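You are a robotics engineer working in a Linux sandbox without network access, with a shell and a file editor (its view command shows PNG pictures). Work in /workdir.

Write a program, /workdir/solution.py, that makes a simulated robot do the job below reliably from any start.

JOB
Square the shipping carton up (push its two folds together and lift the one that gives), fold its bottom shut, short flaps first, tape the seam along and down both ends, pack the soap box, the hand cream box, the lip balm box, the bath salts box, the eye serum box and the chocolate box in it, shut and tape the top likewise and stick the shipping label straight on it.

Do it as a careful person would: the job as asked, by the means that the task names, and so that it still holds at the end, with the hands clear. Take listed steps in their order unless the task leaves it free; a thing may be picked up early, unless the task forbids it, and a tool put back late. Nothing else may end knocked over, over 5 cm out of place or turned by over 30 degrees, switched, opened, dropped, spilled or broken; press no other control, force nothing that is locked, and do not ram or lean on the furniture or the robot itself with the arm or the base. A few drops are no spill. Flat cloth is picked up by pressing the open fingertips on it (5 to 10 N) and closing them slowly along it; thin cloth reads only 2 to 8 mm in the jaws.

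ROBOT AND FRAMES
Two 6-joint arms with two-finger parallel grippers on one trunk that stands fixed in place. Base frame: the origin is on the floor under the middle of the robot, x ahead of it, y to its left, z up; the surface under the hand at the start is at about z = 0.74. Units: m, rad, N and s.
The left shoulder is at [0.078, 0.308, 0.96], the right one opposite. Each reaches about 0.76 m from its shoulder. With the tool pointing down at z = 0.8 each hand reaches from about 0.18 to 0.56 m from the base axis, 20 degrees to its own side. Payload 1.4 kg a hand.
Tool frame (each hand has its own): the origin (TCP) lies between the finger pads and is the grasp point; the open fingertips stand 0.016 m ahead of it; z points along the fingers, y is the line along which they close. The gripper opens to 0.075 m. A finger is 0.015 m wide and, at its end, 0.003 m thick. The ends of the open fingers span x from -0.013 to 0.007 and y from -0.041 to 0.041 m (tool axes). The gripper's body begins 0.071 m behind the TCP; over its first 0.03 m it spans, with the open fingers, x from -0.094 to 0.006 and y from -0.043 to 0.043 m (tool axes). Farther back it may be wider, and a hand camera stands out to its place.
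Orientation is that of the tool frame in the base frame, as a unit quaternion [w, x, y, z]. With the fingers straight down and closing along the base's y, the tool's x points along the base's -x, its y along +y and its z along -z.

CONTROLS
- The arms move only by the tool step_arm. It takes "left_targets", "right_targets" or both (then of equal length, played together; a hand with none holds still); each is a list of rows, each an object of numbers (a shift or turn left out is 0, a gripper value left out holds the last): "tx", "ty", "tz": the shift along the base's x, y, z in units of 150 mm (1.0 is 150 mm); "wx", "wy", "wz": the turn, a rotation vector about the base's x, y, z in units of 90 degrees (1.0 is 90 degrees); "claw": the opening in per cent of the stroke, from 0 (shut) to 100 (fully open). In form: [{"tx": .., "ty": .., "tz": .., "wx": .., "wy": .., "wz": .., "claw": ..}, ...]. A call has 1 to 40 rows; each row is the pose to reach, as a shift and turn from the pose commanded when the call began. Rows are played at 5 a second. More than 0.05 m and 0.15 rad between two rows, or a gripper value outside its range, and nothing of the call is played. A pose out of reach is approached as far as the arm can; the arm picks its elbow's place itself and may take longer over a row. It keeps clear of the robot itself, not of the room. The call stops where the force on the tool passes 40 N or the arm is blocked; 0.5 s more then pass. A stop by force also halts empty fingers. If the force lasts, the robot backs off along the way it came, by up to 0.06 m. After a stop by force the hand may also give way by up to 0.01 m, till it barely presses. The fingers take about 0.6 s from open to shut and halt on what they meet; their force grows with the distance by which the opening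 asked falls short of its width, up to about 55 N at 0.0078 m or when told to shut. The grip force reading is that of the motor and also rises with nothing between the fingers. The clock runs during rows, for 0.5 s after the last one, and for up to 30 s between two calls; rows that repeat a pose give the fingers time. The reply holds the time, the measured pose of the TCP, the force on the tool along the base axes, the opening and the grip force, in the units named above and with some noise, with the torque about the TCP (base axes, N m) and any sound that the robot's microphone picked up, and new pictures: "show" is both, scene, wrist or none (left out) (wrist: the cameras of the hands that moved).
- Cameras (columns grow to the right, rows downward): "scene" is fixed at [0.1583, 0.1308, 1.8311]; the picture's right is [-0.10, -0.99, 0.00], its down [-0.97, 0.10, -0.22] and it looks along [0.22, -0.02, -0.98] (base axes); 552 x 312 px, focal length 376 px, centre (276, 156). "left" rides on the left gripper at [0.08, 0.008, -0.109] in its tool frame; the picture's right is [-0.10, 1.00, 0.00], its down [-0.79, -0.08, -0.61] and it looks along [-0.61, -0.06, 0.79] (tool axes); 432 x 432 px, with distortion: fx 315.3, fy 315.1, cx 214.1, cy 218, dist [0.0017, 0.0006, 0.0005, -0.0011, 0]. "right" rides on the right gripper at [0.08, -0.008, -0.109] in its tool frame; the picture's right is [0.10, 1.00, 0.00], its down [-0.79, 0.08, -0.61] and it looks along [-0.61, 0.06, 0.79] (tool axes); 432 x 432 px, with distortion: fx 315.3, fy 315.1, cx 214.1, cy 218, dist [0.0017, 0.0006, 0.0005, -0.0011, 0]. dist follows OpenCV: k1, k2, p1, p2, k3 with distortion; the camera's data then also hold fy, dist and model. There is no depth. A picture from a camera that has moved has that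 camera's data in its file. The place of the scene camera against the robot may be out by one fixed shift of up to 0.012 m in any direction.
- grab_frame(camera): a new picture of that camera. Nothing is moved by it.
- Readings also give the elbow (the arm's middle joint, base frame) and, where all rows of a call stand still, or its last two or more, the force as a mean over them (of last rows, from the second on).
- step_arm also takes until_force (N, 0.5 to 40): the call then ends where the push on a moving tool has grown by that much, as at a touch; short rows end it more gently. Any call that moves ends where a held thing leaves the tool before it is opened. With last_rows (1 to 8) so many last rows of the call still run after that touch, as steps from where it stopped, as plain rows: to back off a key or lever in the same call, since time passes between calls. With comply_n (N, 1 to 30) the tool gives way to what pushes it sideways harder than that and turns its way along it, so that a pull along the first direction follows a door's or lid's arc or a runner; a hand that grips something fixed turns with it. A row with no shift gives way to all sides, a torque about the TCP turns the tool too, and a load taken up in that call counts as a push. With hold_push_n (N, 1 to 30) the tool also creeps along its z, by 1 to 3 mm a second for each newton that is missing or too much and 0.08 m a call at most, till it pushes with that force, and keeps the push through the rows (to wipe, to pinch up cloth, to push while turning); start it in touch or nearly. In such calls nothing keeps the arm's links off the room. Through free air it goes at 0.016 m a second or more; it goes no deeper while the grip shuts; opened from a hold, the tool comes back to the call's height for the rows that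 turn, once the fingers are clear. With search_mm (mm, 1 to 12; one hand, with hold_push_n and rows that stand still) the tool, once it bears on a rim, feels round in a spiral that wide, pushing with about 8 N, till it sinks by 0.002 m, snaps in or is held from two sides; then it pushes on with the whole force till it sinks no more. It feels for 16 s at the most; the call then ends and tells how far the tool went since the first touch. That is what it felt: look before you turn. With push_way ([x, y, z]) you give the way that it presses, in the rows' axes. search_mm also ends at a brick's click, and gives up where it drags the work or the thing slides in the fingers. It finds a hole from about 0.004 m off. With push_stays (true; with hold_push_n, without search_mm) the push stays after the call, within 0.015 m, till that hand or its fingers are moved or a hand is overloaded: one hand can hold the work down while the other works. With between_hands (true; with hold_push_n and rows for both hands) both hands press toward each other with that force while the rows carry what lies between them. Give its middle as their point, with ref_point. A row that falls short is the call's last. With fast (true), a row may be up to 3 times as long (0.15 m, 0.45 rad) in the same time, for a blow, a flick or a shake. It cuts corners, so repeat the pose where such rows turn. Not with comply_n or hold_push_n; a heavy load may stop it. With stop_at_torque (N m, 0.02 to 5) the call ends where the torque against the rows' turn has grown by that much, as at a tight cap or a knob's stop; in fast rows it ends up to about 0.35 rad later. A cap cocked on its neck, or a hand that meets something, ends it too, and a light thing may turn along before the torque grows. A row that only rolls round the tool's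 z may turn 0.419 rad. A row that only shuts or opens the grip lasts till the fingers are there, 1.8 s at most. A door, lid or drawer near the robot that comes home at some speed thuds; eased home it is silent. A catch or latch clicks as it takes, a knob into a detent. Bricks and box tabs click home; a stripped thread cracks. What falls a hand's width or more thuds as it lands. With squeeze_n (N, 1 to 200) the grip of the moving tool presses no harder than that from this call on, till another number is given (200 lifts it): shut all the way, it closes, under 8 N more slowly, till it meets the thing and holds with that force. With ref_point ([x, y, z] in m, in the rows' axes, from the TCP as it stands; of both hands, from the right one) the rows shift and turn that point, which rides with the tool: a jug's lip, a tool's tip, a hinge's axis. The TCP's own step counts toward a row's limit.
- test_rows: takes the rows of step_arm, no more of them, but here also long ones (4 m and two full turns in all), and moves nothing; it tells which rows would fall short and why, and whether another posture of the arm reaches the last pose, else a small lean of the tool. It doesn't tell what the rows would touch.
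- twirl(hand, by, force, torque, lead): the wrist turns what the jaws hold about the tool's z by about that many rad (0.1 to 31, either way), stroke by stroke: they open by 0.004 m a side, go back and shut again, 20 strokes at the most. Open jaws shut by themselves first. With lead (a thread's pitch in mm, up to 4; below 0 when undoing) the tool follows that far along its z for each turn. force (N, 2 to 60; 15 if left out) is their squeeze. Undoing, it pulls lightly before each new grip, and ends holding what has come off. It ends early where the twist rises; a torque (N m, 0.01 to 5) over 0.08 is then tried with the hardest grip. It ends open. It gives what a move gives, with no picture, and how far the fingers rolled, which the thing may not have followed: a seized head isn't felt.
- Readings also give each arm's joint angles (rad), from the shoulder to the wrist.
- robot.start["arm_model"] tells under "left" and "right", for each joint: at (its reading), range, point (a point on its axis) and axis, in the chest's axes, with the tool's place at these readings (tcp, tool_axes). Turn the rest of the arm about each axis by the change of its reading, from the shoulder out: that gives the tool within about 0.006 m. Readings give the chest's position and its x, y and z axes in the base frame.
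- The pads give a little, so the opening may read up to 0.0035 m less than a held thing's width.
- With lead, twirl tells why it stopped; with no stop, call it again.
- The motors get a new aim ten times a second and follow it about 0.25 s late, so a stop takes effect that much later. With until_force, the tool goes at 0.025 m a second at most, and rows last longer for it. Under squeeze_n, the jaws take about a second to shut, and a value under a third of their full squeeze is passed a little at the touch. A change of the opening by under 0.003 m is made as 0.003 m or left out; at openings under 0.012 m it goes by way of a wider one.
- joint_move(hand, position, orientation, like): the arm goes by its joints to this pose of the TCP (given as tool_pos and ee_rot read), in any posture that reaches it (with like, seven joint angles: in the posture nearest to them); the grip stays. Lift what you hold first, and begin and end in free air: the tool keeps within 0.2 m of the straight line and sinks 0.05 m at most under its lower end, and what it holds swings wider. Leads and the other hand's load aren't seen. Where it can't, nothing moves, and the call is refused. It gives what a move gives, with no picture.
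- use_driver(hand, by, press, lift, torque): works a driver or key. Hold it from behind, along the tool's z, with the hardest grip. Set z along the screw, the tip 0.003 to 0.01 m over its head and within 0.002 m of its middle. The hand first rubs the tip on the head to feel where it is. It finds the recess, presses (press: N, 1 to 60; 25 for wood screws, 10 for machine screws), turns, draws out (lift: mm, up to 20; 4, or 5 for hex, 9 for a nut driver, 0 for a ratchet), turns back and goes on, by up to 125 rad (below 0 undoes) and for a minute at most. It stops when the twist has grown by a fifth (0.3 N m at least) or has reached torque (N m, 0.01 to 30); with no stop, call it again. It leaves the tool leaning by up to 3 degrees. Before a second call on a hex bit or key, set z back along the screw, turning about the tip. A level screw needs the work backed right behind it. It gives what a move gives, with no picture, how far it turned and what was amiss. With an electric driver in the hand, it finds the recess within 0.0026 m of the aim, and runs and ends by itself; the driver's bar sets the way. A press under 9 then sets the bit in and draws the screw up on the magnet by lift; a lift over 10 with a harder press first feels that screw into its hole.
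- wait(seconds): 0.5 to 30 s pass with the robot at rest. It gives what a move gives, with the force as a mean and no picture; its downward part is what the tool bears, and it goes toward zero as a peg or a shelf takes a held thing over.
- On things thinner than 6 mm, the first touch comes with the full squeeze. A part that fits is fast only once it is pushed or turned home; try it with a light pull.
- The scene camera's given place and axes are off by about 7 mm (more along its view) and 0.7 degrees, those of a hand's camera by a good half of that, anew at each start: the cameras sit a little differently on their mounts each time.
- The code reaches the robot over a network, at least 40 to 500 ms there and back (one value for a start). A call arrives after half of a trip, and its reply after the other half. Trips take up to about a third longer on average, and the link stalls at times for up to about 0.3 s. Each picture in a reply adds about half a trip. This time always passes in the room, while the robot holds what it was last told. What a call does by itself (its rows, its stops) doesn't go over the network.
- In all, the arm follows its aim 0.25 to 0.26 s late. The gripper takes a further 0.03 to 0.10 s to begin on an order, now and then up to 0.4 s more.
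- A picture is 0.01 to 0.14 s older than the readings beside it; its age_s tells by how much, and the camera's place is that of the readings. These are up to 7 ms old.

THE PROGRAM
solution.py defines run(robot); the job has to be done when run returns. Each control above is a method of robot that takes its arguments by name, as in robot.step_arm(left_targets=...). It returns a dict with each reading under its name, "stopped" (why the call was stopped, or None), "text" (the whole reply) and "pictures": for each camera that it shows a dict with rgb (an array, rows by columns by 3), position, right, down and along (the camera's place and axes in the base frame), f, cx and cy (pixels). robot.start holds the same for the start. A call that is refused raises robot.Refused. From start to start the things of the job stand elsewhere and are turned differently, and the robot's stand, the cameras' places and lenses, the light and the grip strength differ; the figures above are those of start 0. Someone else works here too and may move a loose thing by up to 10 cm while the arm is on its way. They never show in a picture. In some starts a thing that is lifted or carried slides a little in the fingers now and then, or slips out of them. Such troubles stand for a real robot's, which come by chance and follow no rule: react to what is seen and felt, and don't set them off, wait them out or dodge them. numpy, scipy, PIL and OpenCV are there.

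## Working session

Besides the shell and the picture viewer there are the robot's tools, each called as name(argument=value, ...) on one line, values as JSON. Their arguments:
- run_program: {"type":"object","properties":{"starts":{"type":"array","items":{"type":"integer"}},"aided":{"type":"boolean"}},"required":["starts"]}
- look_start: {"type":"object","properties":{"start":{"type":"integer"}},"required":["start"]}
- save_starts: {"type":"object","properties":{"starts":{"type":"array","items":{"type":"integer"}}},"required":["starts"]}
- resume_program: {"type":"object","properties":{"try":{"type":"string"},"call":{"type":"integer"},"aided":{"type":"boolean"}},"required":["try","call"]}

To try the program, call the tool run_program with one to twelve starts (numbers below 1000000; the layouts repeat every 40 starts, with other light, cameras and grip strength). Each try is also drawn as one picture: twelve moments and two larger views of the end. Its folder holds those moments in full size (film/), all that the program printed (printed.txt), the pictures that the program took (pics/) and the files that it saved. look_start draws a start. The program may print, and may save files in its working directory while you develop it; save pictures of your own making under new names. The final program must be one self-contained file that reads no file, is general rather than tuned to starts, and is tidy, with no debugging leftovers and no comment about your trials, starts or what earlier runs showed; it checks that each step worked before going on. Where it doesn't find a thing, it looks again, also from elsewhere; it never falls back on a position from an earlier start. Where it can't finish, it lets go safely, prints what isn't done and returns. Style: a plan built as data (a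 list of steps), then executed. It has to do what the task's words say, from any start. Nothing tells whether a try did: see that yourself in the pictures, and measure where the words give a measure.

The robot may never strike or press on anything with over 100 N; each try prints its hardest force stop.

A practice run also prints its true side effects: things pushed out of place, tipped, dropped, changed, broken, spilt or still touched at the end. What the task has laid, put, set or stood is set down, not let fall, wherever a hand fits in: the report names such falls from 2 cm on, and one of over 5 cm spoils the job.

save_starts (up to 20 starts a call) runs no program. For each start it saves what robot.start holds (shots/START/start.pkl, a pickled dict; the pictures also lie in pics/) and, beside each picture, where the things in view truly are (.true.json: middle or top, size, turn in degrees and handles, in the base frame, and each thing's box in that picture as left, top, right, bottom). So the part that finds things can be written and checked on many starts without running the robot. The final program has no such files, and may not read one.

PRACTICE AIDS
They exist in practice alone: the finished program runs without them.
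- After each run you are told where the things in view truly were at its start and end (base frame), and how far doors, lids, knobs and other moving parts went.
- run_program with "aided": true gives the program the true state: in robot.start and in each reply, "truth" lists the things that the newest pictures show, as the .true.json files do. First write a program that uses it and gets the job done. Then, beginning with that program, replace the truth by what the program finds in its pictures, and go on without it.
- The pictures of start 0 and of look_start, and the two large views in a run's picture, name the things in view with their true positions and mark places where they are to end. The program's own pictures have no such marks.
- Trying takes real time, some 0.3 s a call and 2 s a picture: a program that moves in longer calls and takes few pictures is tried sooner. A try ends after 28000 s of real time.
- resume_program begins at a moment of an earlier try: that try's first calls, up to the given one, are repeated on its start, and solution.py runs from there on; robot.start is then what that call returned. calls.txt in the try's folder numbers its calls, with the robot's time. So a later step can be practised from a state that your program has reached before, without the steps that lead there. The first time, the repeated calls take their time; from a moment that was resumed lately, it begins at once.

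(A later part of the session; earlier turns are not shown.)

```bash
cd /workdir; cat src/e_job.py src/f_fold.py src/y_plan.py src/z_dev.py; cat dev/build.py dev/tr.sh
```

```text
# ---------------------------------------------------------------- looking over the bench

# Camera places and wrist rolls that together tell an arm's errors apart; y is for the left arm.
CALIBRATION_VIEWS = [((0.30, 0.28, 1.08), 35), ((0.46, 0.35, 1.10), 100), ((0.45, 0.35, 1.03), -100),
                     ((0.24, 0.43, 1.08), -100), ((0.20, 0.21, 1.21), -100)]
BOX_REGION, GUN_REGION = (0.15, 0.78, 0.05, 0.66), (0.15, 0.7, -0.6, 0.0)


class Job:
    """The robot, and what is known of the things."""

    def __init__(self, robot):
        self.rig = Rig(robot)
        self.flat = self.carton = self.label = self.gun = self.gun_home = self.spot = None
        self.hinge = HINGE_BOTTOM_UP
        self.boxes = {}


def look(rig, **gazes):
    """A picture from each hand, given its camera's place, what to look at, and the wrist's roll."""
    rig.swing(**{hand: rig.arms[hand].gaze(*gaze) for hand, gaze in gazes.items()})
    return [rig.view(hand) for hand in gazes]


def mirrored(hand, point):
    return V(point[0], SIDE[hand] * point[1], point[2])


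def found(fit, count, share=0.6):
    return fit.count >= count and fit.share >= share


def look_for_flat(job):
    rig = job.rig
    rig.swing(**{hand: rig.home(hand) for hand in HANDS})
    views = [rig.view(hand) for hand in HANDS]
    for y in (0.1, -0.15, None):
        fit = find_flat(views)
        if found(fit, 30, 0.12):
            job.flat = Place(fit.x[0], fit.x[1], wrap(fit.x[2], 180))
            return views
        if y is not None:
            views = look(rig, **{hand: (mirrored(hand, (0.28, 0.25, 1.15)), V(0.42, y, TABLE)) for hand in HANDS})
    raise Trouble("the flat carton is not to be seen")


def calibrate(job):
    views = look_for_flat(job)
    for stations in zip(CALIBRATION_VIEWS, CALIBRATION_VIEWS[::-1]):
        views += look(job.rig, **{hand: (mirrored(hand, eye), job.flat(z=TABLE), roll)
                                  for hand, (eye, roll) in zip(HANDS, stations)})
    fit = fit_arms(views, job.flat)
    if not found(fit, 500, 0.85):
        raise Trouble("the views of the flat carton do not agree")
    job.flat = Place(*fit.x[:3])


def take_stock(job):
    """Find the boxes, the tape gun and the label, and choose where to work."""
    middle, left, right = job.flat(0.02, 0, TABLE), [], []
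    for back, aside, ahead in ((0.2, 0, -0.07), (0.17, -0.1, 0.08), (0.25, 0.08, 0), (0.1, 0, 0.12), (0.2, -0.05, -0.15)):
        targets = {"left": middle + V(ahead, 0.33, 0), "right": middle + V(ahead / 2 - 0.02, -0.37, 0.03)}
        views = look(job.rig, **{hand: (target + V(ahead / -2 - back, SIDE[hand] * aside, 0.36), target)
                                 for hand, target in targets.items()})
        left.append(views[0])
        right.append(views[1])
        if len(left) < 2:
            continue
        boxes = {box.name: find_box(left, box, BOX_REGION) for box in BOXES}
        gun, label = find_gun(right, GUN_REGION), find_label(right, GUN_REGION)
        if all(found(fit, 30) for fit in (*boxes.values(), gun, label)):
            break
    else:
        raise Trouble("not all the things are to be seen")
    job.boxes = {name: Place(*fit.x) for name, fit in boxes.items()}
    job.gun = job.gun_home = Place(*gun.x)
    job.label = Place(*label.x)
    nearest = min(corner[1] for box in BOXES for corner in job.boxes[box.name].carry(box_solid(box)) if corner[0] < 0.53)
    job.spot = Place(0.415, min(max(0.02, job.label.y + 0.38), nearest - 0.16), 15)


def look_at_carton(job, flaps=None, hands=HANDS):
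    """Find the standing carton anew; flaps tells how they are expected to lean."""
    expected, views = job.carton._replace(flaps=flaps or job.carton.flaps), []
    for back, aside, height, roll in ((0.13, 0.24, 0.27, -40), (0.21, 0.17, 0.33, -70), (0.05, 0.3, 0.22, -20)):
        target = expected.place(z=job.hinge - 0.03)
        views += look(job.rig, **{hand: (target + mirrored(hand, (-back, aside, height)), target, roll) for hand in hands})
        if len(views) < 2:
            continue
        for far in (False, True):
            fit = find_carton(views, job.hinge, expected, far)
            if found(fit, 120, 0.7):
                job.carton = Carton(Place(*fit.x[:2], wrap(fit.x[2], 180)), fit.x[3], tuple(fit.x[4:]), expected.lying)
                return views
    raise Trouble("the carton does not stand as it should")


# ---------------------------------------------------------------- making up the carton

FOLD = 0.185


def slant(hand, yaw, pitch, lean, roll=0):
    """Fingers pointing down, but ahead by pitch and towards the other hand by lean."""
    return Rz(yaw) @ Ry(-pitch) @ Rx(-SIDE[hand] * lean) @ Rz(SIDE[hand] * roll) @ DOWN


def both(pose, **extra):
    """A stage in which each hand has the aim pose(hand, side)."""
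    return {hand: pose(hand, SIDE[hand]) for hand in HANDS} | extra


def shut(stage):
    return {hand: stage[hand]._replace(claw=0) for hand in HANDS if hand in stage}


def make_room(job, grip):
    """Nudge aside what lies so near a fold that a slanted finger would land on it."""
    flat, stages = job.flat, [{}, {"step": 0.008}, {"step": 0.006}, {}, {"step": 0.03}]
    things = {"left": [job.boxes[box.name].carry(box_solid(box)) for box in BOXES],
              "right": [job.gun.carry(GUN_ROLL), job.gun.carry(GUN_HANDLE)]}
    for hand, room in (("left", 0.054), ("right", 0.04)):
        side, R = SIDE[hand], slant(hand, flat.yaw, 18, -12)
        lane = [flat(grip + x, side * (FOLD + y)) for x in (-0.018, 0, 0.015, 0.03) for y in np.arange(0, room, 0.004)]
        if min(gap(lane, thing) for thing in things[hand]) < 0:
            for stage, (y, z) in zip(stages, ((-0.008, 0.78), (-0.008, 0.757), (room, 0.755), (0.01, 0.757), (0.01, 0.83))):
                stage[hand] = aim(flat(grip, side * (FOLD + y), z), R)
    if stages[0]:
        job.rig.swing(**{hand: target.shifted(0.07 * UP) for hand, target in shut(stages[0]).items()})
        job.rig.move(*stages, step=0.02)


def folding_spot(job):
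    return job.spot._replace(y=max(job.spot.y, job.gun.y + 0.215))


def square_up(job):
    """Push the folds together, lift the one that gives, open the sleeve past square and lay it on its long wall."""
    if job.carton:
        look_for_flat(job)
    rig, flat, goal = job.rig, job.flat, Place(0.425, folding_spot(job).y, 0)
    grip = np.clip(0.31 - min(flat(0, FOLD)[0], flat(0, -FOLD)[0]), -0.015, 0.025)
    job.carton = Carton(goal, 0, (0, 0, 0, 0), True)
    make_room(job, grip)
    start = {"left": slant("left", flat.yaw, 15, 35), "right": slant("right", flat.yaw, 20, 6)}

    def beside(z, **extra):
        return both(lambda hand, side: aim(flat(grip, side * (FOLD + 0.013), z), start[hand]), **extra)

    rig.swing(**shut(beside(0.85)))
    rig.move(beside(0.76, step=0.025), beside(0.73, step=0.005))
    floor = {hand: rig.point(hand)[2] for hand in HANDS}
    if max(floor.values()) > TABLE + 0.01:
        raise Trouble("a finger did not get down to the table")

    def push(force, lift, down, out=0, **extra):
        left = flat(grip, FOLD + 0.002 + out, floor["left"] + lift)
        right = flat(grip, -FOLD - 0.002 - out, floor["right"] + 0.001)
        way = unit(right - left)
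        return {"left": aim(left, start["left"], force * way - down * UP),
                "right": aim(right, start["right"], -force * way - UP), **extra}

    def opened(front, end, force, step=0.015, out=0, up=0):
        """The front wall and the right end wall rise by these angles from the corner that stays on the table."""
        share = ramp(max(front + end, 2 * end), 35, 150)
        corner = Place(*flat(grip, -0.035)[:2], flat.yaw).towards(Place(*goal(grip, -0.112)[:2], 0), share)
        left = corner(0, 0.2215 * cosd(front) + out, floor["left"] + 0.2215 * sind(front) + up)
        right = corner(0, -0.151 * cosd(end) - out, floor["right"] + 0.149 * sind(end) + up / 3)
        way = force * unit(right - left)
        return {"left": aim(left, slant("left", corner.yaw, 15 - 5 * share, 35 + 10 * share), way),
                "right": aim(right, slant("right", corner.yaw, 20 - 10 * share, 6 + 39 * share), -way), "step": step}

    rig.move(push(0, 0.003, 0, 0.011), push(3, 0.002, 0), push(3, 0, 5, hold=2))
    rig.move(push(21, 0, 3, hold=2), push(21, 0.022, 0, step=0.006, hold=2), opened(11, 4, 21, 0.008),
             opened(11, 12, 15, 0.008), opened(10, 25, 11, 0.008), opened(15, 42, 7))
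    rig.move(opened(27, 58, 5), opened(38, 78, 5), opened(42, 93, 6), opened(42, 93, 8))
    rig.wait(10)
    rig.move(opened(42, 93, 5), opened(30, 90, 3), opened(18, 87, 1), opened(7, 86, 0, out=0.006),
             opened(7, 86, 0, out=0.03), opened(7, 86, 0, 0.03, out=0.05, up=0.22))


def is_square(job):
    look_at_carton(job)
    return abs(job.carton.skew) < 20


def flap_pinch(job, place, hand, side, roll, lean, rise=90, bend=None):
    """A pinch on the far or the near long flap, with the carton's open end risen so far from the level."""
    half, skew = (HINGE_BOTTOM_UP + 0.075 - TABLE) / 2, job.carton.skew
    body = place.axes @ Ry(rise - 90)
    flap = Ry(-side * job.carton.flaps[side < 0:][2] if bend is None else bend)
    middle = place(z=TABLE + half * sind(rise) + (HALF_WIDTH + CARD_THICKNESS) * cosd(rise))
    hinge = side * (HALF_WIDTH + 0.002) * Rz(skew)[:, 0] + (job.hinge - TABLE - half) * UP
    return aim(middle + body @ (hinge + flap @ V(0, 0, 0.056)), body @ flap @ slant(hand, 0, 0, lean, roll), ref=ZERO)


def backed(target, by, claw=None):
    return target.shifted(-by * target.R[:, 2])._replace(claw=claw)


def carry_by_flap(job, ways, path):
    """Take the pinch that suits the arms best, and follow path(way) with it."""
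    rig = job.rig
    way = max(ways, key=lambda way: min(rig.arms[way[0]].margin(backed(target, 0.02)) for target in path(way)))
    hand, (first, *further) = way[0], path(way)
    rig.swing(**{other: rig.home(other) for other in HANDS} | {hand: backed(first, 0.065, STROKE)})
    rig.go(hand, first, step=0.02)
    rig.move({hand: further[0]._replace(claw=0), "hold": 4})
    if rig.opening(hand) < 0.0008:
        raise Trouble("the flap is not between the fingers")
    rig.go(hand, *further[1:], step=0.015)
    rig.grip(hand, 0.04)
    rig.go(hand, backed(further[-1], 0.07), step=0.02)


def stand_up(job):
    """Pinch the upper bottom flap of the lying sleeve, and tip the sleeve up by it."""
    place, goal = job.carton.place, folding_spot(job)

    def path(way):
        bent = flap_pinch(job, place, *way, 0, 30)
        return [bent.shifted(-0.016 * UP), bent] + [
            flap_pinch(job, place.towards(goal, ramp(rise, 25, 90)), *way, rise, 5).shifted(lift * UP)
            for rise, lift in ((25, 0.02), (40, 0.035), (60, 0.035), (75, 0.03), (90, 0.025), (90, 0.01), (90, 0.001))]

    if job.carton.lying:
        carry_by_flap(job, itertools.product(HANDS, [1], [-90], (25, 35)), path)
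        job.carton = job.carton._replace(place=goal, lying=False)
    else:
        haul(job, goal)


def is_at(job, goal):
    return job.carton.place.distance(goal) < 0.015 and abs(job.carton.place.yaw - goal.yaw) < 5


def haul(job, goal):
    """Slide the standing carton to the goal by one of its upright long flaps."""
    def path(way):
        return [flap_pinch(job, place.towards(goal, share), *way).shifted(lift * UP)
                for share, lift in ((0, 0), (0, 0), (0.1, 0.003), (0.5, 0.003), (0.9, 0.003), (1, 0))]

    place = job.carton.place
    if not is_at(job, goal):
        carry_by_flap(job, itertools.product(HANDS, (1, -1), (-90, 90), (5, 25)), path)
        job.carton = job.carton._replace(place=goal)


def ready_to_fold(job):
    look_at_carton(job)
    return not job.carton.lying and is_at(job, folding_spot(job))


def fold_short_flaps(job):
    """Fold both short flaps in well past level and hold them there, so that they stay about level."""
    rig, place = job.rig, job.carton.place

    def pressed(angle, force, out=0, up=0, **extra):
        def pose(hand, side):
            rise, face = V(0, -side * sind(angle), cosd(angle)), V(0, side * cosd(angle), sind(angle))
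            point = place(*(V(0, side * HALF_LENGTH, job.hinge + up) + 0.052 * rise + (0.008 + out) * face))
            R = slant(hand, place.yaw, 25 - 0.08 * angle, np.interp(angle, (0, 90, 135), (45, 35, 27)))
            return aim(point, R, -force * place.axes @ face)
        return both(pose, **extra)

    rig.swing(**shut(pressed(0, 0, 0.07, 0.03)))
    rig.move(pressed(0, 0, 0.02, step=0.03), pressed(0, 0), *(pressed(angle, 6) for angle in (0, 30, 60, 90, 115, 135)))
    rig.wait(12)
    rig.move(*(pressed(angle, 0) for angle in (110, 80, 50, 20)), pressed(0, 0, 0.05, 0.05), step=0.02)


def short_flaps_down(job):
    look_at_carton(job, (85, 85) + job.carton.flaps[2:])
    return min(job.carton.flaps[:2]) > 60


def fold_long_flaps(job):
    """Crease the near flap and then the far one; each time the other hand keeps the carton from sliding."""
    rig, place, hinge = job.rig, job.carton.place, job.hinge

    def flap(hand, angle, across=0, down=0, out=0, up=0, aside=0):
        def by_angle(*values):
            return np.interp(angle, (0, 55, 90), values)

        side = SIDE[hand]
        rise, face = V(-side * sind(angle), 0, cosd(angle)), V(side * cosd(angle), 0, sind(angle))
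        point = V(side * HALF_WIDTH, side * aside, hinge + up) + by_angle(0.058, 0.054, 0.048) * rise + (0.01 + out) * face
        if hand == "left":
            R = slant(hand, place.yaw, by_angle(18, 10, 10) + 60 * aside, by_angle(52, 48, 40), -25)
        else:
            R = slant(hand, place.yaw, by_angle(50, 45, 35), by_angle(35, 30, 20))
        return aim(place(*point), R, place.axes @ V(-side * across, 0, -down))

    def flaps(far, near, across=0, down_far=0, down_near=0, **where):
        return {"left": flap("left", far, across, down_far, **where), "right": flap("right", near, across, down_near, **where)}

    def wall(across=0, out=0, up=0):
        return aim(place(-HALF_WIDTH - 0.008 - out, 0, hinge + up - 0.02), slant("right", place.yaw, 45, 35, 35),
                   place.axes @ V(across, 0, 0))

    rig.swing(**shut(flaps(0, 0, out=0.02, up=0.05, aside=0.17)))
    rig.move(flaps(0, 0, out=0.025, up=0.012, aside=0.12) | {"step": 0.03}, flaps(0, 0, out=0.025, up=0.012) | {"step": 0.025},
             flaps(0, 0), flaps(5, 5, 5), flaps(22, 25, 7.5, 2, 3), flaps(22, 55, 5, 2, 7), flaps(18, 88, 1, 1, 8),
             flaps(15, 88, 0, 0, 10))
    rig.wait(5)
    rig.move(flaps(12, 88), flaps(12, 60), flaps(12, 45, out=0.005), {"left": flap("left", 12), "right": wall(0, 0.02, 0.05)},
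             {"right": wall(0, 0.015)}, {"right": wall()}, step=0.015)
    rig.move(*({"left": flap("left", angle, across, down), "right": wall(across)}
               for angle, across, down in ((25, 4, 2), (50, 5, 5), (70, 3, 7), (88, 0, 10))))
    rig.wait(5)
    rig.move({"left": flap("left", 88), "right": wall()}, {"left": flap("left", 65), "right": wall(0, 0.015)},
             {"left": flap("left", 45, out=0.01), "right": wall(0, 0.02, 0.03)},
             {"left": flap("left", 45, out=0.02, up=0.04, aside=0.15), "right": wall(0, 0.03, 0.1), "step": 0.03})


def long_flaps_creased(job):
    look_at_carton(job, (85, 85, 50, 50))
    return min(job.carton.flaps[2:]) > 38


# ---------------------------------------------------------------- the plan

Step = namedtuple("Step", "name action check arguments", defaults=(None, ()))
TRIES = 3
PLAN = [
    Step("calibrate the arms", calibrate),
    Step("find the things", take_stock),
    Step("square the carton up", square_up, is_square),
    Step("stand it bottom up", stand_up, ready_to_fold),
    Step("fold the short bottom flaps", fold_short_flaps, short_flaps_down),
    Step("fold the long bottom flaps", fold_long_flaps, long_flaps_creased),
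]


def back_off(job):
    """Lift the hands straight up, out of whatever they were doing."""
    rig = job.rig
    lifts = {}
    for hand in HANDS:
        p, R = rig.pose(hand)
        lifts[hand] = aim(V(p[0], p[1] + 0.03 * SIDE[hand], max(p[2], job.hinge + 0.11)), R, ref=ZERO)
    rig.move(lifts, step=0.02, may_stop=True)


def attempt(job, step):
    """Do a step until its check holds.  Returns what went wrong last, or None."""
    reason = None
    for _ in range(TRIES):
        try:
            if reason:
                back_off(job)
            step.action(job, *step.arguments)
            if step.check is None or step.check(job, *step.arguments):
                return None
            reason = "its check failed"
        except (Trouble, job.rig.robot.Refused) as trouble:
            reason = str(trouble)
        print(f"{step.name}: {reason}")
    return reason


def run(robot):
    job = Job(robot)
    for number, step in enumerate(PLAN):
        if attempt(job, step):
            back_off(job)
            print("Not done: " + "; ".join(later.name for later in PLAN[number:]))
            return
    print("Done.")


# ================================================================ dev harness
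import pickle as _pk, io as _io, zlib as _zl, base64 as _b64, traceback as _tb
np.set_printoptions(suppress=True, linewidth=200)
def T(*a):
    with open("trace.txt", "a") as f: print(*a, file=f)
class _P(_pk.Pickler):
    def persistent_id(s, o):
        if isinstance(o, type) and globals().get(o.__name__) is o: return o.__name__
        if isinstance(o, Spy): return "SPY"
class _U(_pk.Unpickler):
    def persistent_load(s, n): return globals()[n]
def truth_line(tr, only=None):
    out = []; fl = []
    for t in tr or []:
        n = t["name"]
        if n.startswith("shipping carton") and "now" in t: w = n.split()[2:4]; fl.append(w[0][0].upper() + w[1][0] + f"{t['now']:g}")
        elif n == "shipping carton": out.append(f"C{t['centre']} y{t['yaw']:g} t{t['tilt']}")
        elif n == "shipping carton inside": out.append(f"in{t['top']}")
        elif only and any(k in n for k in only) and "centre" in t: out.append(f"{n.split()[-1 if 'box' not in n else 0]}{t['centre']} y{t.get('yaw')} t{t.get('tilt')}")
    return " ".join(out + sorted(fl))
class Spy:
    def __init__(s, robot): s.r = robot; s.start = robot.start; s.Refused = robot.Refused; s.n = 0; s.t = robot.start.get("t", 0); s.truth = None
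    def __getattr__(s, name):
        def call(**k):
            try: rep = getattr(s.r, name)(**k)
            except s.Refused as e: T("REFUSED", str(e)[:200]); raise
            s.n += 1; s.t = rep.get("t", s.t); s.truth = rep.get("truth")
            extra = [l[:140] for l in rep["text"].split("\n") if not l.startswith(("t:", "left_", "right_", "left joints", "right joints", "chest", "truth", "stops so far", "picture"))]
            if name == "grab_frame": T(f"[{s.n}] {k['camera']} t={s.t:.0f}", truth_line(s.truth, DEV.get("show")))
            elif extra: T(f"[{s.n}] NOTE", extra)
            with open("log.pkl", "ab") as f: _pk.dump(dict(n=s.n, call=name, **{a: v for a, v in rep.items() if a != "pictures"}), f)
            return rep
        return call
_play, _move, _locate, _fit_arms = Rig.play, Rig.move, locate, fit_arms
def play(s, paths, **o):
    r = _play(s, paths, **o); line = f"[{s.robot.n}] t={s.robot.t:.0f}"
    for h, path in paths.items():
        a = path[-1]; p, R = s.pose(h); give = max(np.degrees(np.linalg.norm(rotation_vector(s.arms[h].pose(s.arms[h].solve(t)[0])[1] @ t.R.T))) for t in path)
        line += f" | {h[0]} {(p + R @ a.ref).round(3)} e{((p + R @ a.ref - a.point) * 1000).round(0)} r{np.degrees(np.linalg.norm(rotation_vector(R @ a.R.T))):.0f} F{V(*s.reading[h + '_contact_force']).round(0)} op{s.opening(h) * 1000:.0f}" + (f" GIVE{give:.0f}" if give > 2 else "")
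    T(line.replace(". ", " ").replace(".]", "]"), r or "")
    return r
def move(s, *stages, **o):
    if not DEV.get("watching") or not DEV.get("since", 0) <= s.robot.n < DEV.get("until", 9999): return _move(s, *stages, **o)
    k = DEV.get("split", 99)
    for i in range(0, len(stages), k):
        r = _move(s, *stages[i:i + k], **o); s.robot.grab_frame(camera="scene")
        if r: return r
def locate(*a, **k):
    f = _locate(*a, **k); T("    fit", None if f.x is None else f.x.round(3), f"share {f.share:.2f} n {f.count}"); return f
def fit_arms(*a):
    f = _fit_arms(*a); T("    arms", f.x[:3].round(3), f"share {f.share:.2f} n {f.count}", np.degrees(f.x[3:9]).round(1), np.degrees(f.x[21:27]).round(1)); return f
Rig.play, Rig.move = play, move
_print = print
def print(*a, file=None):
    if file: return _print(*a, file=file)
    _print(*a); T("PRINT", *a)
def run(robot):
    global SPY
    SPY = Spy(robot); first = 0; key = next(iter(DEV["states"]), None)
    if key in DEV.get("states", {}):
        loaded = [_U(_io.BytesIO(_zl.decompress(_b64.b64decode(b)))).load() for b in DEV["states"].values()]
        first, SPY.n, job = min(loaded, key=lambda e: sum(np.abs(np.subtract(e[2].rig.reading[k], robot.start[k])).sum() for k in ("left_joint angles", "right_joint angles") if k in robot.start))
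        for k, v in Job(SPY).__dict__.items(): job.__dict__.setdefault(k, v)
    else: job = Job(SPY)
    if "before" in DEV: DEV["before"](job)
    for k in range(first, min(DEV.get("stop", 99), len(PLAN))):
        T(f"==== {k} {PLAN[k].name}"); DEV["watching"] = k in DEV.get("watch", ())
        try: bad = attempt(job, PLAN[k])
        except Exception: T(_tb.format_exc()); print(_tb.format_exc()[-150:]); return
        if bad: print("FAILED", k, PLAN[k].name); break
        job.rig.reading.pop("pictures", None); b = _io.BytesIO(); _P(b).dump((k + 1, SPY.n, job))
        with open(f"state_{k + 1}.txt", "w") as f: f.write(f"{SPY.n} {round(SPY.t, 2)} " + _b64.b64encode(_zl.compress(b.getvalue())).decode())
    else: print("ok", SPY.n, round(SPY.t))
    if "after" in DEV: DEV["after"](job)
"""build.py [final] [stop=N] [watch=a,b] [split=k] [show=box,gun] [tries=n] [from=RUN_START:STEP ...] [extra=file]"""
import sys,glob,py_compile
src=''.join(open(f).read() for f in sorted(glob.glob('/workdir/src/[a-y]_*.py')))
if 'final' not in sys.argv:
    D={'states':{}}; extra=''
    for a in sys.argv[1:]:
        k,v=a.split('=')
        if k=='from':
            run,step=v.split(':'); r,_,st=run.partition('_'); d=glob.glob(f'/workdir/runs/{int(r):03d}_start{st or "*"}')[0]; n,t,b=open(f'{d}/state_{step}.txt').read().split(); D['states'][float(t)]=b; print('resume',d.split('/')[-1],'call',n)
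        elif k=='watch': D[k]=[int(x) for x in v.split(',')]
        elif k=='show': D[k]=v.split(',')
        elif k=='extra': extra+=open(v).read()
        elif k=='tries': extra+=f'\nTRIES = {v}\n'
        else: D[k]=int(v)
    src+=f'\nDEV = {D!r}\n'+open('/workdir/src/z_dev.py').read()+extra
open('/workdir/solution.py','w').write(src); py_compile.compile('/workdir/solution.py',doraise=True); print(len(src.split('\n')),'lines')
#!/bin/bash
# tr.sh RUN FROMSTEP [maxlines]: short traces
for d in /workdir/runs/$(printf %03d $1)_start*; do echo "--- ${d##*/}"; sed -n "/==== $2 /,\$p" $d/trace.txt | grep -v "^\[[0-9]*\] right t=" | sed 's/ op0//g; s/ op75//g' | cut -c1-${W:-170} | head -${3:-60}; done
```

```bash
cd /workdir; python3 dev/build.py from=68:5 watch=5 split=1 tries=1; ls runs | tail -3; cat dev/lib0.py | sed -n 235,284p; cat dev/lib1.py dev/lib2.py dev/lib3.py
```

```text
resume 068_start8 call 64
1237 lines
067_start34
067_start8
068_start8
    z = math.cos(b) * (math.sin(phi) * er - math.cos(phi) * ez) + math.sin(b) * et
    x0 = -(math.cos(phi) * er + math.sin(phi) * ez); x = math.cos(c) * x0 + math.sin(c) * np.cross(z, x0)
    e = q[2] + OFF
    r = R0 + L1 * math.sin(q[1]) + L2 * math.sin(q[1] + e) + L3 * math.sin(phi); hh = L1 * math.cos(q[1]) + L2 * math.cos(q[1] + e) - L3 * math.cos(phi)
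    return V(0.06, -0.3 * sg, ZS) + r * er + hh * ez + LZ * z + LX * x, np.stack([x, np.cross(z, x), z], 1)
def jline(h, a, b, step=0.035, rstep=0.12, claw=None):
    qa, qb = aik(h, *a)[0], aik(h, *b)[0]
    for n in range(1, 200):
        P = [afk(h, qa + (qb - qa) * k / n) for k in range(n + 1)]
        if all(np.linalg.norm(u[0] - v[0]) < step and np.linalg.norm(logr(u[1] @ v[1].T)) < rstep for u, v in zip(P, P[1:])): break
    return [(p, R, claw) for p, R in P[1:-1]] + [(b[0], b[1], claw)]
def jgo(b, claw=None, **tg):
    return b.play({h: jline(h, b.cmd[h], t, claw=claw) for h, t in tg.items()})
ROLLER = V(0.141, -0.05, 0); GRIP = V(-0.06, -0.018, -0.004); COM = V(0.01, 0, 0)
def gunR(U, sig=90):
    u = V(0, math.cos(math.radians(U)), math.sin(math.radians(U))); w = V(-1, 0, 0)
    return Rz(sig - 90) @ np.stack([u, np.cross(w, u), w], 1)
class Gun:
    def __init__(s, b, T, grip=GRIP): s.b, s.T, s.g = b, T, grip
    def __call__(s, at, G, ref=ROLLER, F=(0, 0, 0), wt=4.6):
        o = np.array(at) - G @ ref; p = o + G @ s.g; F = np.array(F, float); W = V(0, 0, wt)
        return s.b.bias('right', p, G @ s.T, F + W, M=np.cross(o + G @ COM - p, W) + np.cross(np.array(at) - p, F))
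    def at(s, ref=ROLLER):
        p, R = s.b.pose('right'); return p + R @ s.T.T @ (ref - s.g)
def look_pose(hand, eye, at, up=(0, 0, -1), off=20):
    sg = 1 if hand == "right" else -1
    along = unit([-0.61, 0.06 * sg, 0.79]); down = unit([-0.79, 0.08 * sg, -0.61]); a = math.radians(off)
    C = frame(along * math.cos(a) - down * math.sin(a), y=down)
    R = frame(np.array(at) - np.array(eye), y=-np.array(up, float)) @ C.T
    return np.array(eye) - R @ V(0.08, -0.008 * sg, -0.109), R
SIDE = {'left': 1, 'right': -1}
def turn(b, c0, yaw0, c1, yaw1, sense=1, p0=65, p1=-22, lean=52, roll=-80, F=6, half=0.1135, zc=0.90, look=None):
    """c0: grip middle now, c1: grip middle after the quarter turn"""
    if sense < 0: p0, p1 = p1, p0
    def pose(c, yaw, pitch, F, out=0):
        Y = Rz(yaw); d = {}
        for h in HANDS:
            s = SIDE[h]; R = Y @ Ry(-pitch) @ Rx(-s * lean) @ Rz(-s * roll) @ DOWN
            d[h] = Finger(b, h, R, (0.004, 0, 0.016))(c + Y @ V(0, s * (half + out), 0), Y @ V(0, -s * F, 0))
        return d
    up = V(0, 0, 1)
    sync(b, [pose(c0 + 0.05 * up, yaw0, p0, 0, 0.07)], step=0.03, claw=0)
    sync(b, [dict(pose(c0, yaw0, p0, 0, 0.025), step=0.025), pose(c0, yaw0, p0, 0), pose(c0, yaw0, p0, F)]); brief(b, 'held'); look and look()
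    ps = []
    for k in np.linspace(0, 1, 9):
        c = c0 + (c1 - c0) * k; a = math.radians(90 * k)
        c[2] += 0.012 + (zc - 0.012 - (c0[2] + c1[2]) / 2) * math.sin(2 * a) ** 0.7 * (0 < k < 1)
        ps.append(dict(pose(c, yaw0 + (yaw1 - yaw0) * k, p0 + (p1 - p0) * k, F), step=0.02))
    for pp in ([ps] if not look else [ps[:2], ps[2:4], ps[4:6], ps[6:8], ps[8:]]): sync(b, pp); brief(b, 'turned'); look and look()
    sync(b, [dict(pose(c1 - 0.006 * up, yaw1, p1, F), step=0.005), pose(c1 - 0.003 * up, yaw1, p1, 0), pose(c1, yaw1, p1, 0, 0.025)]); brief(b, 'down'); look and look()
def erect(b, c, yaw, goal, xo=-0.02, look=lambda *a: None):
    Y = Rz(yaw); P = lambda y, z: V(c[0], c[1], 0) + Y @ V(xo, y, z)
    L = Finger(b, 'left', Y @ Ry(-15) @ Rx(-35) @ DOWN); R = Finger(b, 'right', Y @ Ry(-20) @ Rx(6) @ DOWN)
    sync(b, [dict(left=L(P(0.128, 0.83)), right=R(P(-0.278, 0.83)), step=0.035), dict(left=L(P(0.128, 0.757)), right=R(P(-0.278, 0.757)), step=0.02), dict(left=L(P(0.128, 0.733)), right=R(P(-0.278, 0.733)), step=0.005)], claw=0)
    zl = L.at()[2]; zr = R.at()[2]
    def push(F, up, w=0):
        A, C = P(0.113, zl + up), P(-0.268, zr + 0.001); d = unit(C - A)
        return dict(left=L(A, F * d - V(0, 0, w)), right=R(C, -F * d - V(0, 0, 1)))
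    sync(b, [dict(left=L(P(0.128, zl + 0.003)), right=R(P(-0.278, zr + 0.005))), push(3, 0, 2), push(21, 0, 2)])
    sync(b, [push(21, 0.022)], step=0.006)
    def hold(m, psi, span, rise, F, pl, pr, ll, lr, roll=0, hy=None):
        d = Rz(psi) @ V(0, span, rise); u = unit(d); Z = Rz(psi if hy is None else hy)
        return dict(left=L(m + d / 2, -F * u, R=Z @ Ry(-pl) @ Rx(-ll) @ Rz(roll) @ DOWN), right=R(m - d / 2, F * u, R=Z @ Ry(-pr) @ Rx(lr) @ Rz(-roll) @ DOWN))
    m0 = P(-0.0775, 0); m1 = V(goal[0] + 0.01, goal[1], 0)
    def shape(al, be, F):
        a, e = math.radians(al), math.radians(be); k = min(1, max(0, (al + be - 35) / 100))
        A = V(0.2215 * math.cos(a) + 0.003, zl + 0.2215 * math.sin(a)); C = V(-0.149 * math.cos(e) - 0.006, zr - 0.004 + 0.149 * math.sin(e))
        m = m0 + (m1 - m0) * k + V(0, 0, (A[1] + C[1]) / 2)
        return hold(m, yaw * (1 - k), A[0] - C[0], A[1] - C[1], F, 15 - 10 * k, 20 - 15 * k, 35 + 10 * k, 6 + 39 * k)
    sync(b, [shape(11, 4, 21), shape(11, 12, 15), shape(10, 25, 11)], step=0.008)
    sync(b, [shape(15, 42, 7), shape(27, 58, 5), shape(38, 78, 5), shape(42, 93, 6), shape(42, 93, 8)], step=0.015); look('135')
    g = V(goal[0], goal[1], 0); air = lambda m, z, F, p, r, psi=0, span=0.16: hold(m + V(0, 0, z), psi, span, 0, F, p, p, 45, 45, r, psi * 0.45)
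    sync(b, [air(m1, 0.92, 8, 5, 5), air(m1, 0.955, 8, 0, 30)], step=0.02)
    sync(b, [air(g, 0.955, 8, -8, 55)], step=0.02)
    sync(b, [air(g, 0.93, 8, -12, 70), air(g, 0.905, 8, -12, 78), air(g, 0.897, 8, -2, 84, 34)], step=0.02); look('air3')
    sync(b, [air(g, 0.88, 8, -2, 84, 34)], step=0.006)
    sync(b, [air(g, 0.883, 2, 0, 80, 34, 0.18), air(g, 0.883, 0, 10, 70, 34, 0.30), air(g, 0.89, 0, 15, 55, 26, 0.35)], step=0.012); look('free')
def upright(b):
    for cam in ('scene', 'left', 'right'):
        b.grab(cam); T = {t['name'][16:]: t for t in b.last['truth'] if t['name'].startswith('shipping carton')}
        if '' in T and 'inside' in T:
            c = V(*T['inside']['top']); c[2] = T['']['centre'][2]; a = wall_angle(b) or 90; yaw = T['']['yaw'] + 90
            return c + Rz(yaw) @ V(0, -0.075 * math.cos(math.radians(a)), 0), (yaw + 90) % 180 - 90
def shorts(b, c, yaw, zh, look, angles=((0, 30), (60, 90), (115, 135)), r=0.052):
    Y = Rz(yaw); F = {h: Finger(b, h, DOWN) for h in HANDS}
    def pose(ph, f, out=0, up=0):
        a = math.radians(ph); d = {}
        for h in HANDS:
            s = SIDE[h]; n = V(0, s * math.cos(a), math.sin(a))
            tip = V(c[0], c[1], zh + up) + Y @ (V(0, s * (0.11 - r * math.sin(a)), r * math.cos(a)) + n * (0.006 + out))
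            d[h] = F[h](tip, -f * Y @ n, R=Y @ Ry(-25 + 0.08 * ph) @ Rx(-s * np.interp(ph, [0, 90, 135], [45, 35, 27])) @ DOWN)
        return d
    sync(b, [dict(pose(0, 0, 0.05), step=0.03), pose(0, 0)], claw=0)
    for aa in angles: sync(b, [pose(a, 6) for a in aa]); look(aa)
    sync(b, [pose(a, 0) for a in (110, 80, 50, 20)] + [pose(0, 0, 0.04, 0.02)], step=0.02); look('off')
def longs(b, c, yaw, zh, look):
    Y = Rz(yaw); F = {h: Finger(b, h, DOWN) for h in HANDS}; o = V(c[0], c[1], zh)
    def flap(h, ph, fx=0, dn=0, out=0, up=0, side=0):
        a = math.radians(ph); k = lambda *v: np.interp(ph, [0, 55, 90], v); s = SIDE[h]; n = V(s * math.cos(a), 0, math.sin(a)); r = k(0.058, 0.054, 0.048)
        tip = o + Y @ (V(s * (0.075 - r * math.sin(a)), s * side, up + r * math.cos(a)) + n * (0.01 + out))
        R = Ry(-k(18, 10, 10) - 60 * side) @ Rx(-k(52, 48, 40)) @ Rz(-25) if s > 0 else Ry(-k(50, 45, 35)) @ Rx(k(35, 30, 20))
        return F[h](tip, Y @ V(-s * fx, 0, -dn), R=Y @ R @ DOWN)
    def both(far, near, fx=0, dl=0, dr=0, **k): return dict(left=flap('left', far, fx, dl, **k), right=flap('right', near, fx, dr, **k))
    wall = lambda fx=0, out=0, up=0: F['right'](o + Y @ V(-0.083 - out, 0, up - 0.02), Y @ V(fx, 0, 0), R=Y @ Ry(-45) @ Rx(35) @ Rz(-35) @ DOWN)
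    sync(b, [dict(both(0, 0, out=0.02, up=0.005, side=0.15), step=0.03), dict(both(0, 0, out=0.025, up=0.012), step=0.025)], claw=0)
    sync(b, [both(0, 0), both(5, 5, 5), both(22, 25, 7.5, 2, 3), both(22, 55, 5, 2, 7), both(18, 88, 1, 1, 8), both(15, 88, 0, 0, 10)]); look('near')
    b.take(b.r.wait(seconds=5))
    sync(b, [both(12, 88), both(12, 60), both(12, 45, out=0.005), dict(left=flap('left', 12), right=wall(0, 0.02, 0.05)), dict(left=flap('left', 12), right=wall(0, 0.015)), dict(left=flap('left', 12), right=wall())], step=0.015); look('wall')
    for st in ([(25, 4, 2), (50, 5, 5)], [(70, 3, 7), (88, 0, 10)]):
        sync(b, [dict(left=flap('left', ph, fx, dn), right=wall(fx)) for ph, fx, dn in st]); look(st)
    b.take(b.r.wait(seconds=5))
    sync(b, [dict(left=flap('left', 88), right=wall()), dict(left=flap('left', 65), right=wall(0, 0.015)), dict(left=flap('left', 45, out=0.01), right=wall(0, 0.02, 0.03)), dict(left=flap('left', 45, out=0.02, side=0.13), right=wall(0, 0.03, 0.08), step=0.03)], step=0.012); look('off')
def take_gun(b, c0, yaw, c1=V(0.36, -0.22, 0.769)):
    G0 = Rz(yaw); up = V(0, 0, 1); T = Ry(-10) @ DOWN; g1 = V(-0.075, -0.018, -0.004); p = c0 + G0 @ g1
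    jgo(b, right=(p + 0.16 * up, G0 @ T), claw=70)
    b.go(right=(p + 0.03 * up, G0 @ T)); b.go(right=(p, G0 @ T), step=0.01); b.grip('right', 0); brief(b, 'grip', ['right'])
    gun = Gun(b, T, g1); G1 = Rz(-42); O = V(0, 0, 0)
    b.go(right=[gun(c0 + 0.005 * up, G0, O), gun(c0 + 0.03 * up, G0, O), gun(c1 + 0.03 * up, G1, O)], step=0.015)
    b.go(right=[gun(c1 + 0.002 * up, G1, O), gun(c1, G1, O, wt=0)], step=0.006); b.grip('right', 70)
    b.go(right=(b.cmd['right'][0] + 0.12 * up, None)); b.grab('scene'); t = b.truth('blue tape gun'); print(t)
    if t: c1 = V(*t['centre']); G1 = Rz(t['yaw'])
    T = Rz(180) @ DOWN; p = c1 + G1 @ GRIP
    jgo(b, right=(p + 0.12 * up, G1 @ T))
    b.go(right=(p + 0.02 * up, G1 @ T)); b.go(right=(p, G1 @ T), step=0.01); b.settle('right', p, G1 @ T, 1); b.grip('right', 0); brief(b, 'grip', ['right'])
    gun = Gun(b, T)
    b.go(right=[gun(c1 + 0.005 * up, G1, O), gun(c1 + 0.22 * up, G1, O)], step=0.02)
    jgo(b, right=gun(V(0.44, -0.22, 0.88), gunR(-95))); brief(b, 'up', ['right'])
    return gun
BUTT = V(-0.153, -0.018, 0)
def strip(b, gun, c, yaw, zt, look=lambda: None):
    Y = Rz(yaw); o = V(c[0], c[1], zt)
    def G(y, z, U, fy=0, fz=0, x=0, sg=0): return gun(o + Y @ V(x, y, z), gunR(U, 90 + yaw + sg), F=Y @ V(0, fy, fz), wt=4.3)
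    at = lambda: Y.T @ (gun.at() - o)
    def st(tag, *ps, step=0.012, **kw):
        rep = b.go(right=list(ps), step=step, kw=kw); print(f'[{b.n}]', tag, 'roller', (at() * 1000).round(0), b.force('right').round(0))
        return 'snap' in rep['text']
    L = Finger(b, 'left', Y @ Rx(-35) @ Rz(-90) @ DOWN)
    b.go(left=L(o + Y @ V(0, 0.05, 0.0), (0, -4, -24)), step=0.02)
    st('near', G(-0.14, -0.046, -40), step=0.02)
    st('wall', G(-0.115, -0.044, -40), G(-0.112, -0.043, -40, 7))
    st('up', G(-0.112, 0.004, -40, 7), step=0.008)
    st('over', G(-0.112, 0.012, -44, 1), G(-0.112, 0.032, -75), G(-0.105, 0.035, -104), G(-0.09, 0.03, -104))
    st('roll', G(-0.085, 0.018, -104), G(-0.08, 0.018, -104, 1, -8), G(-0.035, 0.018, -102, 2, -8))
    b.go(left=[L(o + Y @ V(0, 0.07, 0.0)), L(o + Y @ V(0, 0.12, 0.005)), L(o + Y @ V(-0.02, 0.29, 0.02))], step=0.03)
    st('roll', G(0.10, 0.018, -102, 2, -8), G(0.115, 0.02, -95), G(0.15, 0.02, -80), step=0.015)
    for z, U in ((0.0, -75), (-0.01, -70), (-0.02, -65)):
        if st('cut', G(0.15, z, U)): break
    look()
    st('away', G(0.16, 0.06, -85), step=0.02)
def spin(b, gun, c, yaw, goal, zt, look=lambda: None, F=6):
    """half a turn of the carton between the left fingertip and the gun's butt"""
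    L = Finger(b, 'left', DOWN); z = zt - 0.028
    def pose(m, al, rho, f=0, up=0):
        d = Rz(al) @ V(0, 1, 0); m = V(m[0], m[1], z + up)
        RL = Rz(al * (0.6 if al > 0 else 0.3)) @ Ry(-18) @ Rx(-48) @ DOWN
        G = Ry(-10 - 0.2 * al) @ Rz(-90 + 0.25 * al) @ Ry(-20)
        return dict(left=L(m + d * (rho + 0.003), -f * d, R=RL), right=gun(m - d * (rho + 0.006 * abs(math.sin(math.radians(al)))), G, BUTT, f * d, wt=4.3))
    p = pose(c, yaw, 0.16, 0, 0.06); jgo(b, right=p['right']); b.go(left=p['left'], claw=0)
    steps = [(c, yaw, 45, 0.1135, None), (goal, -45, 45, 0.0785, 10), (goal, -45, 0, 0.1135, -10)]
    for m, a0, a1, rho, corner in steps:
        ps = [dict(pose(m, a0, 0.15) if corner is None else pose(m, corner, 0.168), step=0.035)]
        ps += [dict(pose(m, a0, rho + 0.02), step=0.035), pose(m, a0, rho), pose(m, a0, rho, F)]
        ps += [dict(pose(m + (goal - m) * k, a0 + (a1 - a0) * k, rho, F), step=0.018) for k in np.linspace(0, 1, 7)[1:]]
        ps += [pose(goal, a1, rho), pose(goal, a1, rho + 0.02)]
        sync(b, ps); look()
    sync(b, [dict(pose(goal, 0, 0.165, 0, 0.06), step=0.03)])
def straddle(b, c, yaw, zt):
    Y = Rz(yaw); o = V(c[0], c[1], zt); L = Finger(b, 'left', Y @ Rx(-35) @ Rz(-90) @ DOWN)
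    jgo(b, left=L(o + Y @ V(0, 0.08, 0.06)), claw=55); b.go(left=L(o + Y @ V(0, 0.05, 0.0)), step=0.015)
def park(b, gun, c1=V(0.36, -0.22, 0.769), yaw=-42):
    O = V(0, 0, 0); up = V(0, 0, 1); G1 = Rz(yaw)
    b.go(right=gun(V(0.44, -0.2, 1.0), gunR(-95)), step=0.04)
    jgo(b, right=gun(c1 + 0.22 * up, G1, O)); b.go(right=gun(c1 + 0.02 * up, G1, O), step=0.03)
    b.go(right=[gun(c1 + 0.002 * up, G1, O), gun(c1, G1, O, wt=0)], step=0.006); b.grip('right', 70)
    b.go(right=(b.cmd['right'][0] + 0.12 * up, None))
def flip(b, c, yaw, goal, gyaw, look=lambda: None, F=8, th=(232, 142)):
    """two quarter turns about the long axis: the open left fingers turn one end wall, the right fingertip is the pivot"""
    L = Finger(b, 'left', DOWN, (0.007, 0, 0.016)); R = Finger(b, 'right', DOWN)
    def pose(m, ya, z, t, f=0, out=0):
        Y = Rz(ya); d = Y @ V(0, 1, 0); m = V(m[0], m[1], z)
        return dict(left=L(m + d * (0.1135 + out), -f * d, R=Y @ Ry(-t) @ Rx(-128) @ Rz(90) @ DOWN), right=R(m - d * (0.1155 + out), f * d, R=Y @ Ry(-20) @ Rx(45) @ DOWN))
    p = pose(c, yaw, 0.92, th[0], 0, 0.06)
    b.play({'left': jline('left', b.cmd['left'], p['left'], claw=66), 'right': jline('right', b.cmd['right'], p['right'], claw=0)})
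    mid = V(0.415, 0.01, 0); my = 6
    for (m0, y0, z0), (m1, y1, z1), top in (((c, yaw, 0.845), (mid, my, 0.8185), 0.895), ((mid, my, 0.8185), (goal, gyaw, 0.811), 0.872)):
        sync(b, [dict(pose(m0, y0, z0, th[0], 0, 0.02), step=0.03), pose(m0, y0, z0, th[0]), pose(m0, y0, z0, th[0], F), pose(m0, y0, z0, th[0], F)]); brief(b, 'held')
        ps = [pose(m0, y0, z0 + 0.02, th[0], F)]
        for k, z in ((0.15, top - 0.01), (0.35, top), (0.55, top), (0.8, top - 0.02), (1, z1 + 0.015)):
            ps.append(dict(pose(m0 + (m1 - m0) * k, y0 + (y1 - y0) * k, z, th[0] + (th[1] - th[0]) * k, F), step=0.02))
        sync(b, ps); brief(b, 'turned'); look()
        sync(b, [dict(pose(m1, y1, z1 - 0.004, th[1], F), step=0.005), pose(m1, y1, z1 - 0.002, th[1]), pose(m1, y1, z1, th[1], 0, 0.02)]); brief(b, 'down'); look()
    sync(b, [dict(pose(goal, gyaw, 0.93, 170, 0, 0.07), step=0.03)])
def spread(b, c, yaw, zh, look=lambda: None, to=115, r=0.05):
    Y = Rz(yaw); F = {h: Finger(b, h, DOWN) for h in HANDS}
    def pose(ph, f, out=0, up=0):
        a = math.radians(ph); d = {}
        for h in HANDS:
            s = SIDE[h]; n = V(0, -s * math.cos(a), math.sin(a))
            tip = V(c[0], c[1], zh + up) + Y @ (V(0, s * (0.11 + r * math.sin(a)), r * math.cos(a)) + n * (0.004 + out))
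            d[h] = F[h](tip, -f * Y @ n, R=Y @ Ry(-15) @ Rx(-s * np.interp(ph, [0, 60, 115], [14, 14, 22])) @ DOWN)
        return d
    p = pose(0, 0, 0.025, 0.06); b.play({h: jline(h, b.cmd[h], p[h], claw=0) for h in HANDS})
    sync(b, [dict(pose(0, 0, 0.02), step=0.02), pose(0, 0), pose(10, 4), pose(30, 5), pose(60, 6), pose(90, 6), pose(to, 6)]); brief(b, 'spread'); look()
    b.take(b.r.wait(seconds=8)); look()
    sync(b, [pose(to, 0), pose(90, 0), pose(60, 0), pose(40, 0, 0.005), pose(30, 0, 0.01, 0.03)], step=0.015); look()
```

resume_program(try="068_start8", call=64, aided=true)

```text
start 8: the program ran to its end; ended at 235 s after 56 calls; force stops 0; side effects: none; picture: runs/069_start8/film.png
truly, at the start (base frame, m): shipping carton middle [0.471, 0.225, 0.742], turned -83.0 degrees; soap box middle [0.407, 0.404, 0.754], turned -78.0 degrees; hand cream box middle [0.37, 0.532, 0.755], turned -74.0 degrees; lip balm box middle [0.522, 0.413, 0.752], turned -108.0 degrees; bath salts box middle [0.531, 0.547, 0.756], turned -106.0 degrees; eye serum box middle [0.625, 0.405, 0.756], turned -90.0 degrees; chocolate box middle [0.678, 0.488, 0.751], turned -66.0 degrees; shipping label middle [0.41, -0.317, 0.815], turned -89.0 degrees; shipping carton back bottom flap middle [0.404, 0.066, 0.751], turned to 0.0 degrees (shut 90.0, open 0.0); shipping carton left bottom flap middle [0.385, 0.25, 0.748], turned to 0.0 degrees (shut 90.0, open 0.0); shipping carton front bottom flap middle [0.386, 0.215, 0.742], turned to 0.0 degrees (shut 90.0, open 0.0); shipping carton back wall middle [0.49, 0.077, 0.751], turned to 178.0 degrees (shut 90.0, open 0.0); shipping carton left wall middle [0.467, 0.26, 0.748], turned to 2.0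 degrees (shut 90.0, open 0.0); blue tape gun middle [0.485, -0.108, 0.769], turned 0.0 degrees; shipping carton left top flap middle [0.549, 0.27, 0.748], turned to 0.0 degrees (shut 90.0, open 0.0); shipping carton back top flap middle [0.575, 0.087, 0.751], turned to 0.0 degrees (shut 90.0, open 0.0)
truly, at the end (base frame, m): shipping carton middle [0.323, 0.081, 0.864], turned -71.0 degrees; soap box middle [0.407, 0.405, 0.754], turned -77.0 degrees; shipping carton inside top [0.396, 0.107, 0.906], turned -71.0 degrees; hand cream box middle [0.37, 0.532, 0.755], turned -74.0 degrees; lip balm box middle [0.522, 0.413, 0.752], turned -108.0 degrees; bath salts box middle [0.531, 0.547, 0.756], turned -106.0 degrees; eye serum box middle [0.625, 0.405, 0.756], turned -90.0 degrees; chocolate box middle [0.678, 0.488, 0.751], turned -66.0 degrees; shipping label middle [0.41, -0.317, 0.815], turned -89.0 degrees; shipping carton left bottom flap middle [0.371, 0.174, 0.909], turned to 88.4 degrees (shut 90.0, open 0.0); shipping carton right bottom flap middle [0.422, 0.036, 0.911], turned to 85.9 degrees (shut 90.0, open 0.0); shipping carton back bottom flap middle [0.459, 0.125, 0.949], turned to 16.5 degrees (shut 90.0, open 0.0); shipping carton left wall middle [0.359, 0.21, 0.864], turned to 88.3 degrees (shut 90.0, open 0.0); shipping carton right wall middle [0.434, -0.001, 0.864], turned to 88.3 degrees (shut 90.0, open 0.0); shipping carton front bottom flap middle [0.352, 0.091, 0.936], turned to 52.1 degrees (shut 90.0, open 0.0); shipping carton back wall middle [0.47, 0.128, 0.864], turned to 91.7 degrees (shut 90.0, open 0.0)
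truly, parts that move: shipping carton back bottom flap turns from 90 (shut) to 0 (open) degrees: 0 at the start, -18.5 to 36.7 on the way, 16.5 at the end; shipping carton left bottom flap turns from 90 (shut) to 0 (open) degrees: 0 at the start, 0 to 139.4 on the way, 88.4 at the end; shipping carton front bottom flap turns from 90 (shut) to 0 (open) degrees: 0 at the start, -0.9 to 90.3 on the way, 52.1 at the end; shipping carton back wall turns from 90 (shut) to 0 (open) degrees: 178 at the start, 87.9 to 178 on the way, 91.7 at the end; shipping carton left wall turns from 90 (shut) to 0 (open) degrees: 2 at the start, 2 to 92.1 on the way, 88.3 at the end; shipping carton left top flap turns from 90 (shut) to 0 (open) degrees: 0 at the start, 0 to 0 on the way, 0 at the end; shipping carton back top flap turns from 90 (shut) to 0 (open) degrees: 0 at the start, 0 to 0.1 on the way, 0.1 at the end; shipping carton right bottom flap turns from 90 (shut) to 0 (open) degrees: 0.2 at the start, 0.2 to 139.8 on the way, 85.9 at the end
fold the long bottom flaps: the carton does not stand as it should
FAILED 5 fold the long bottom flaps
```

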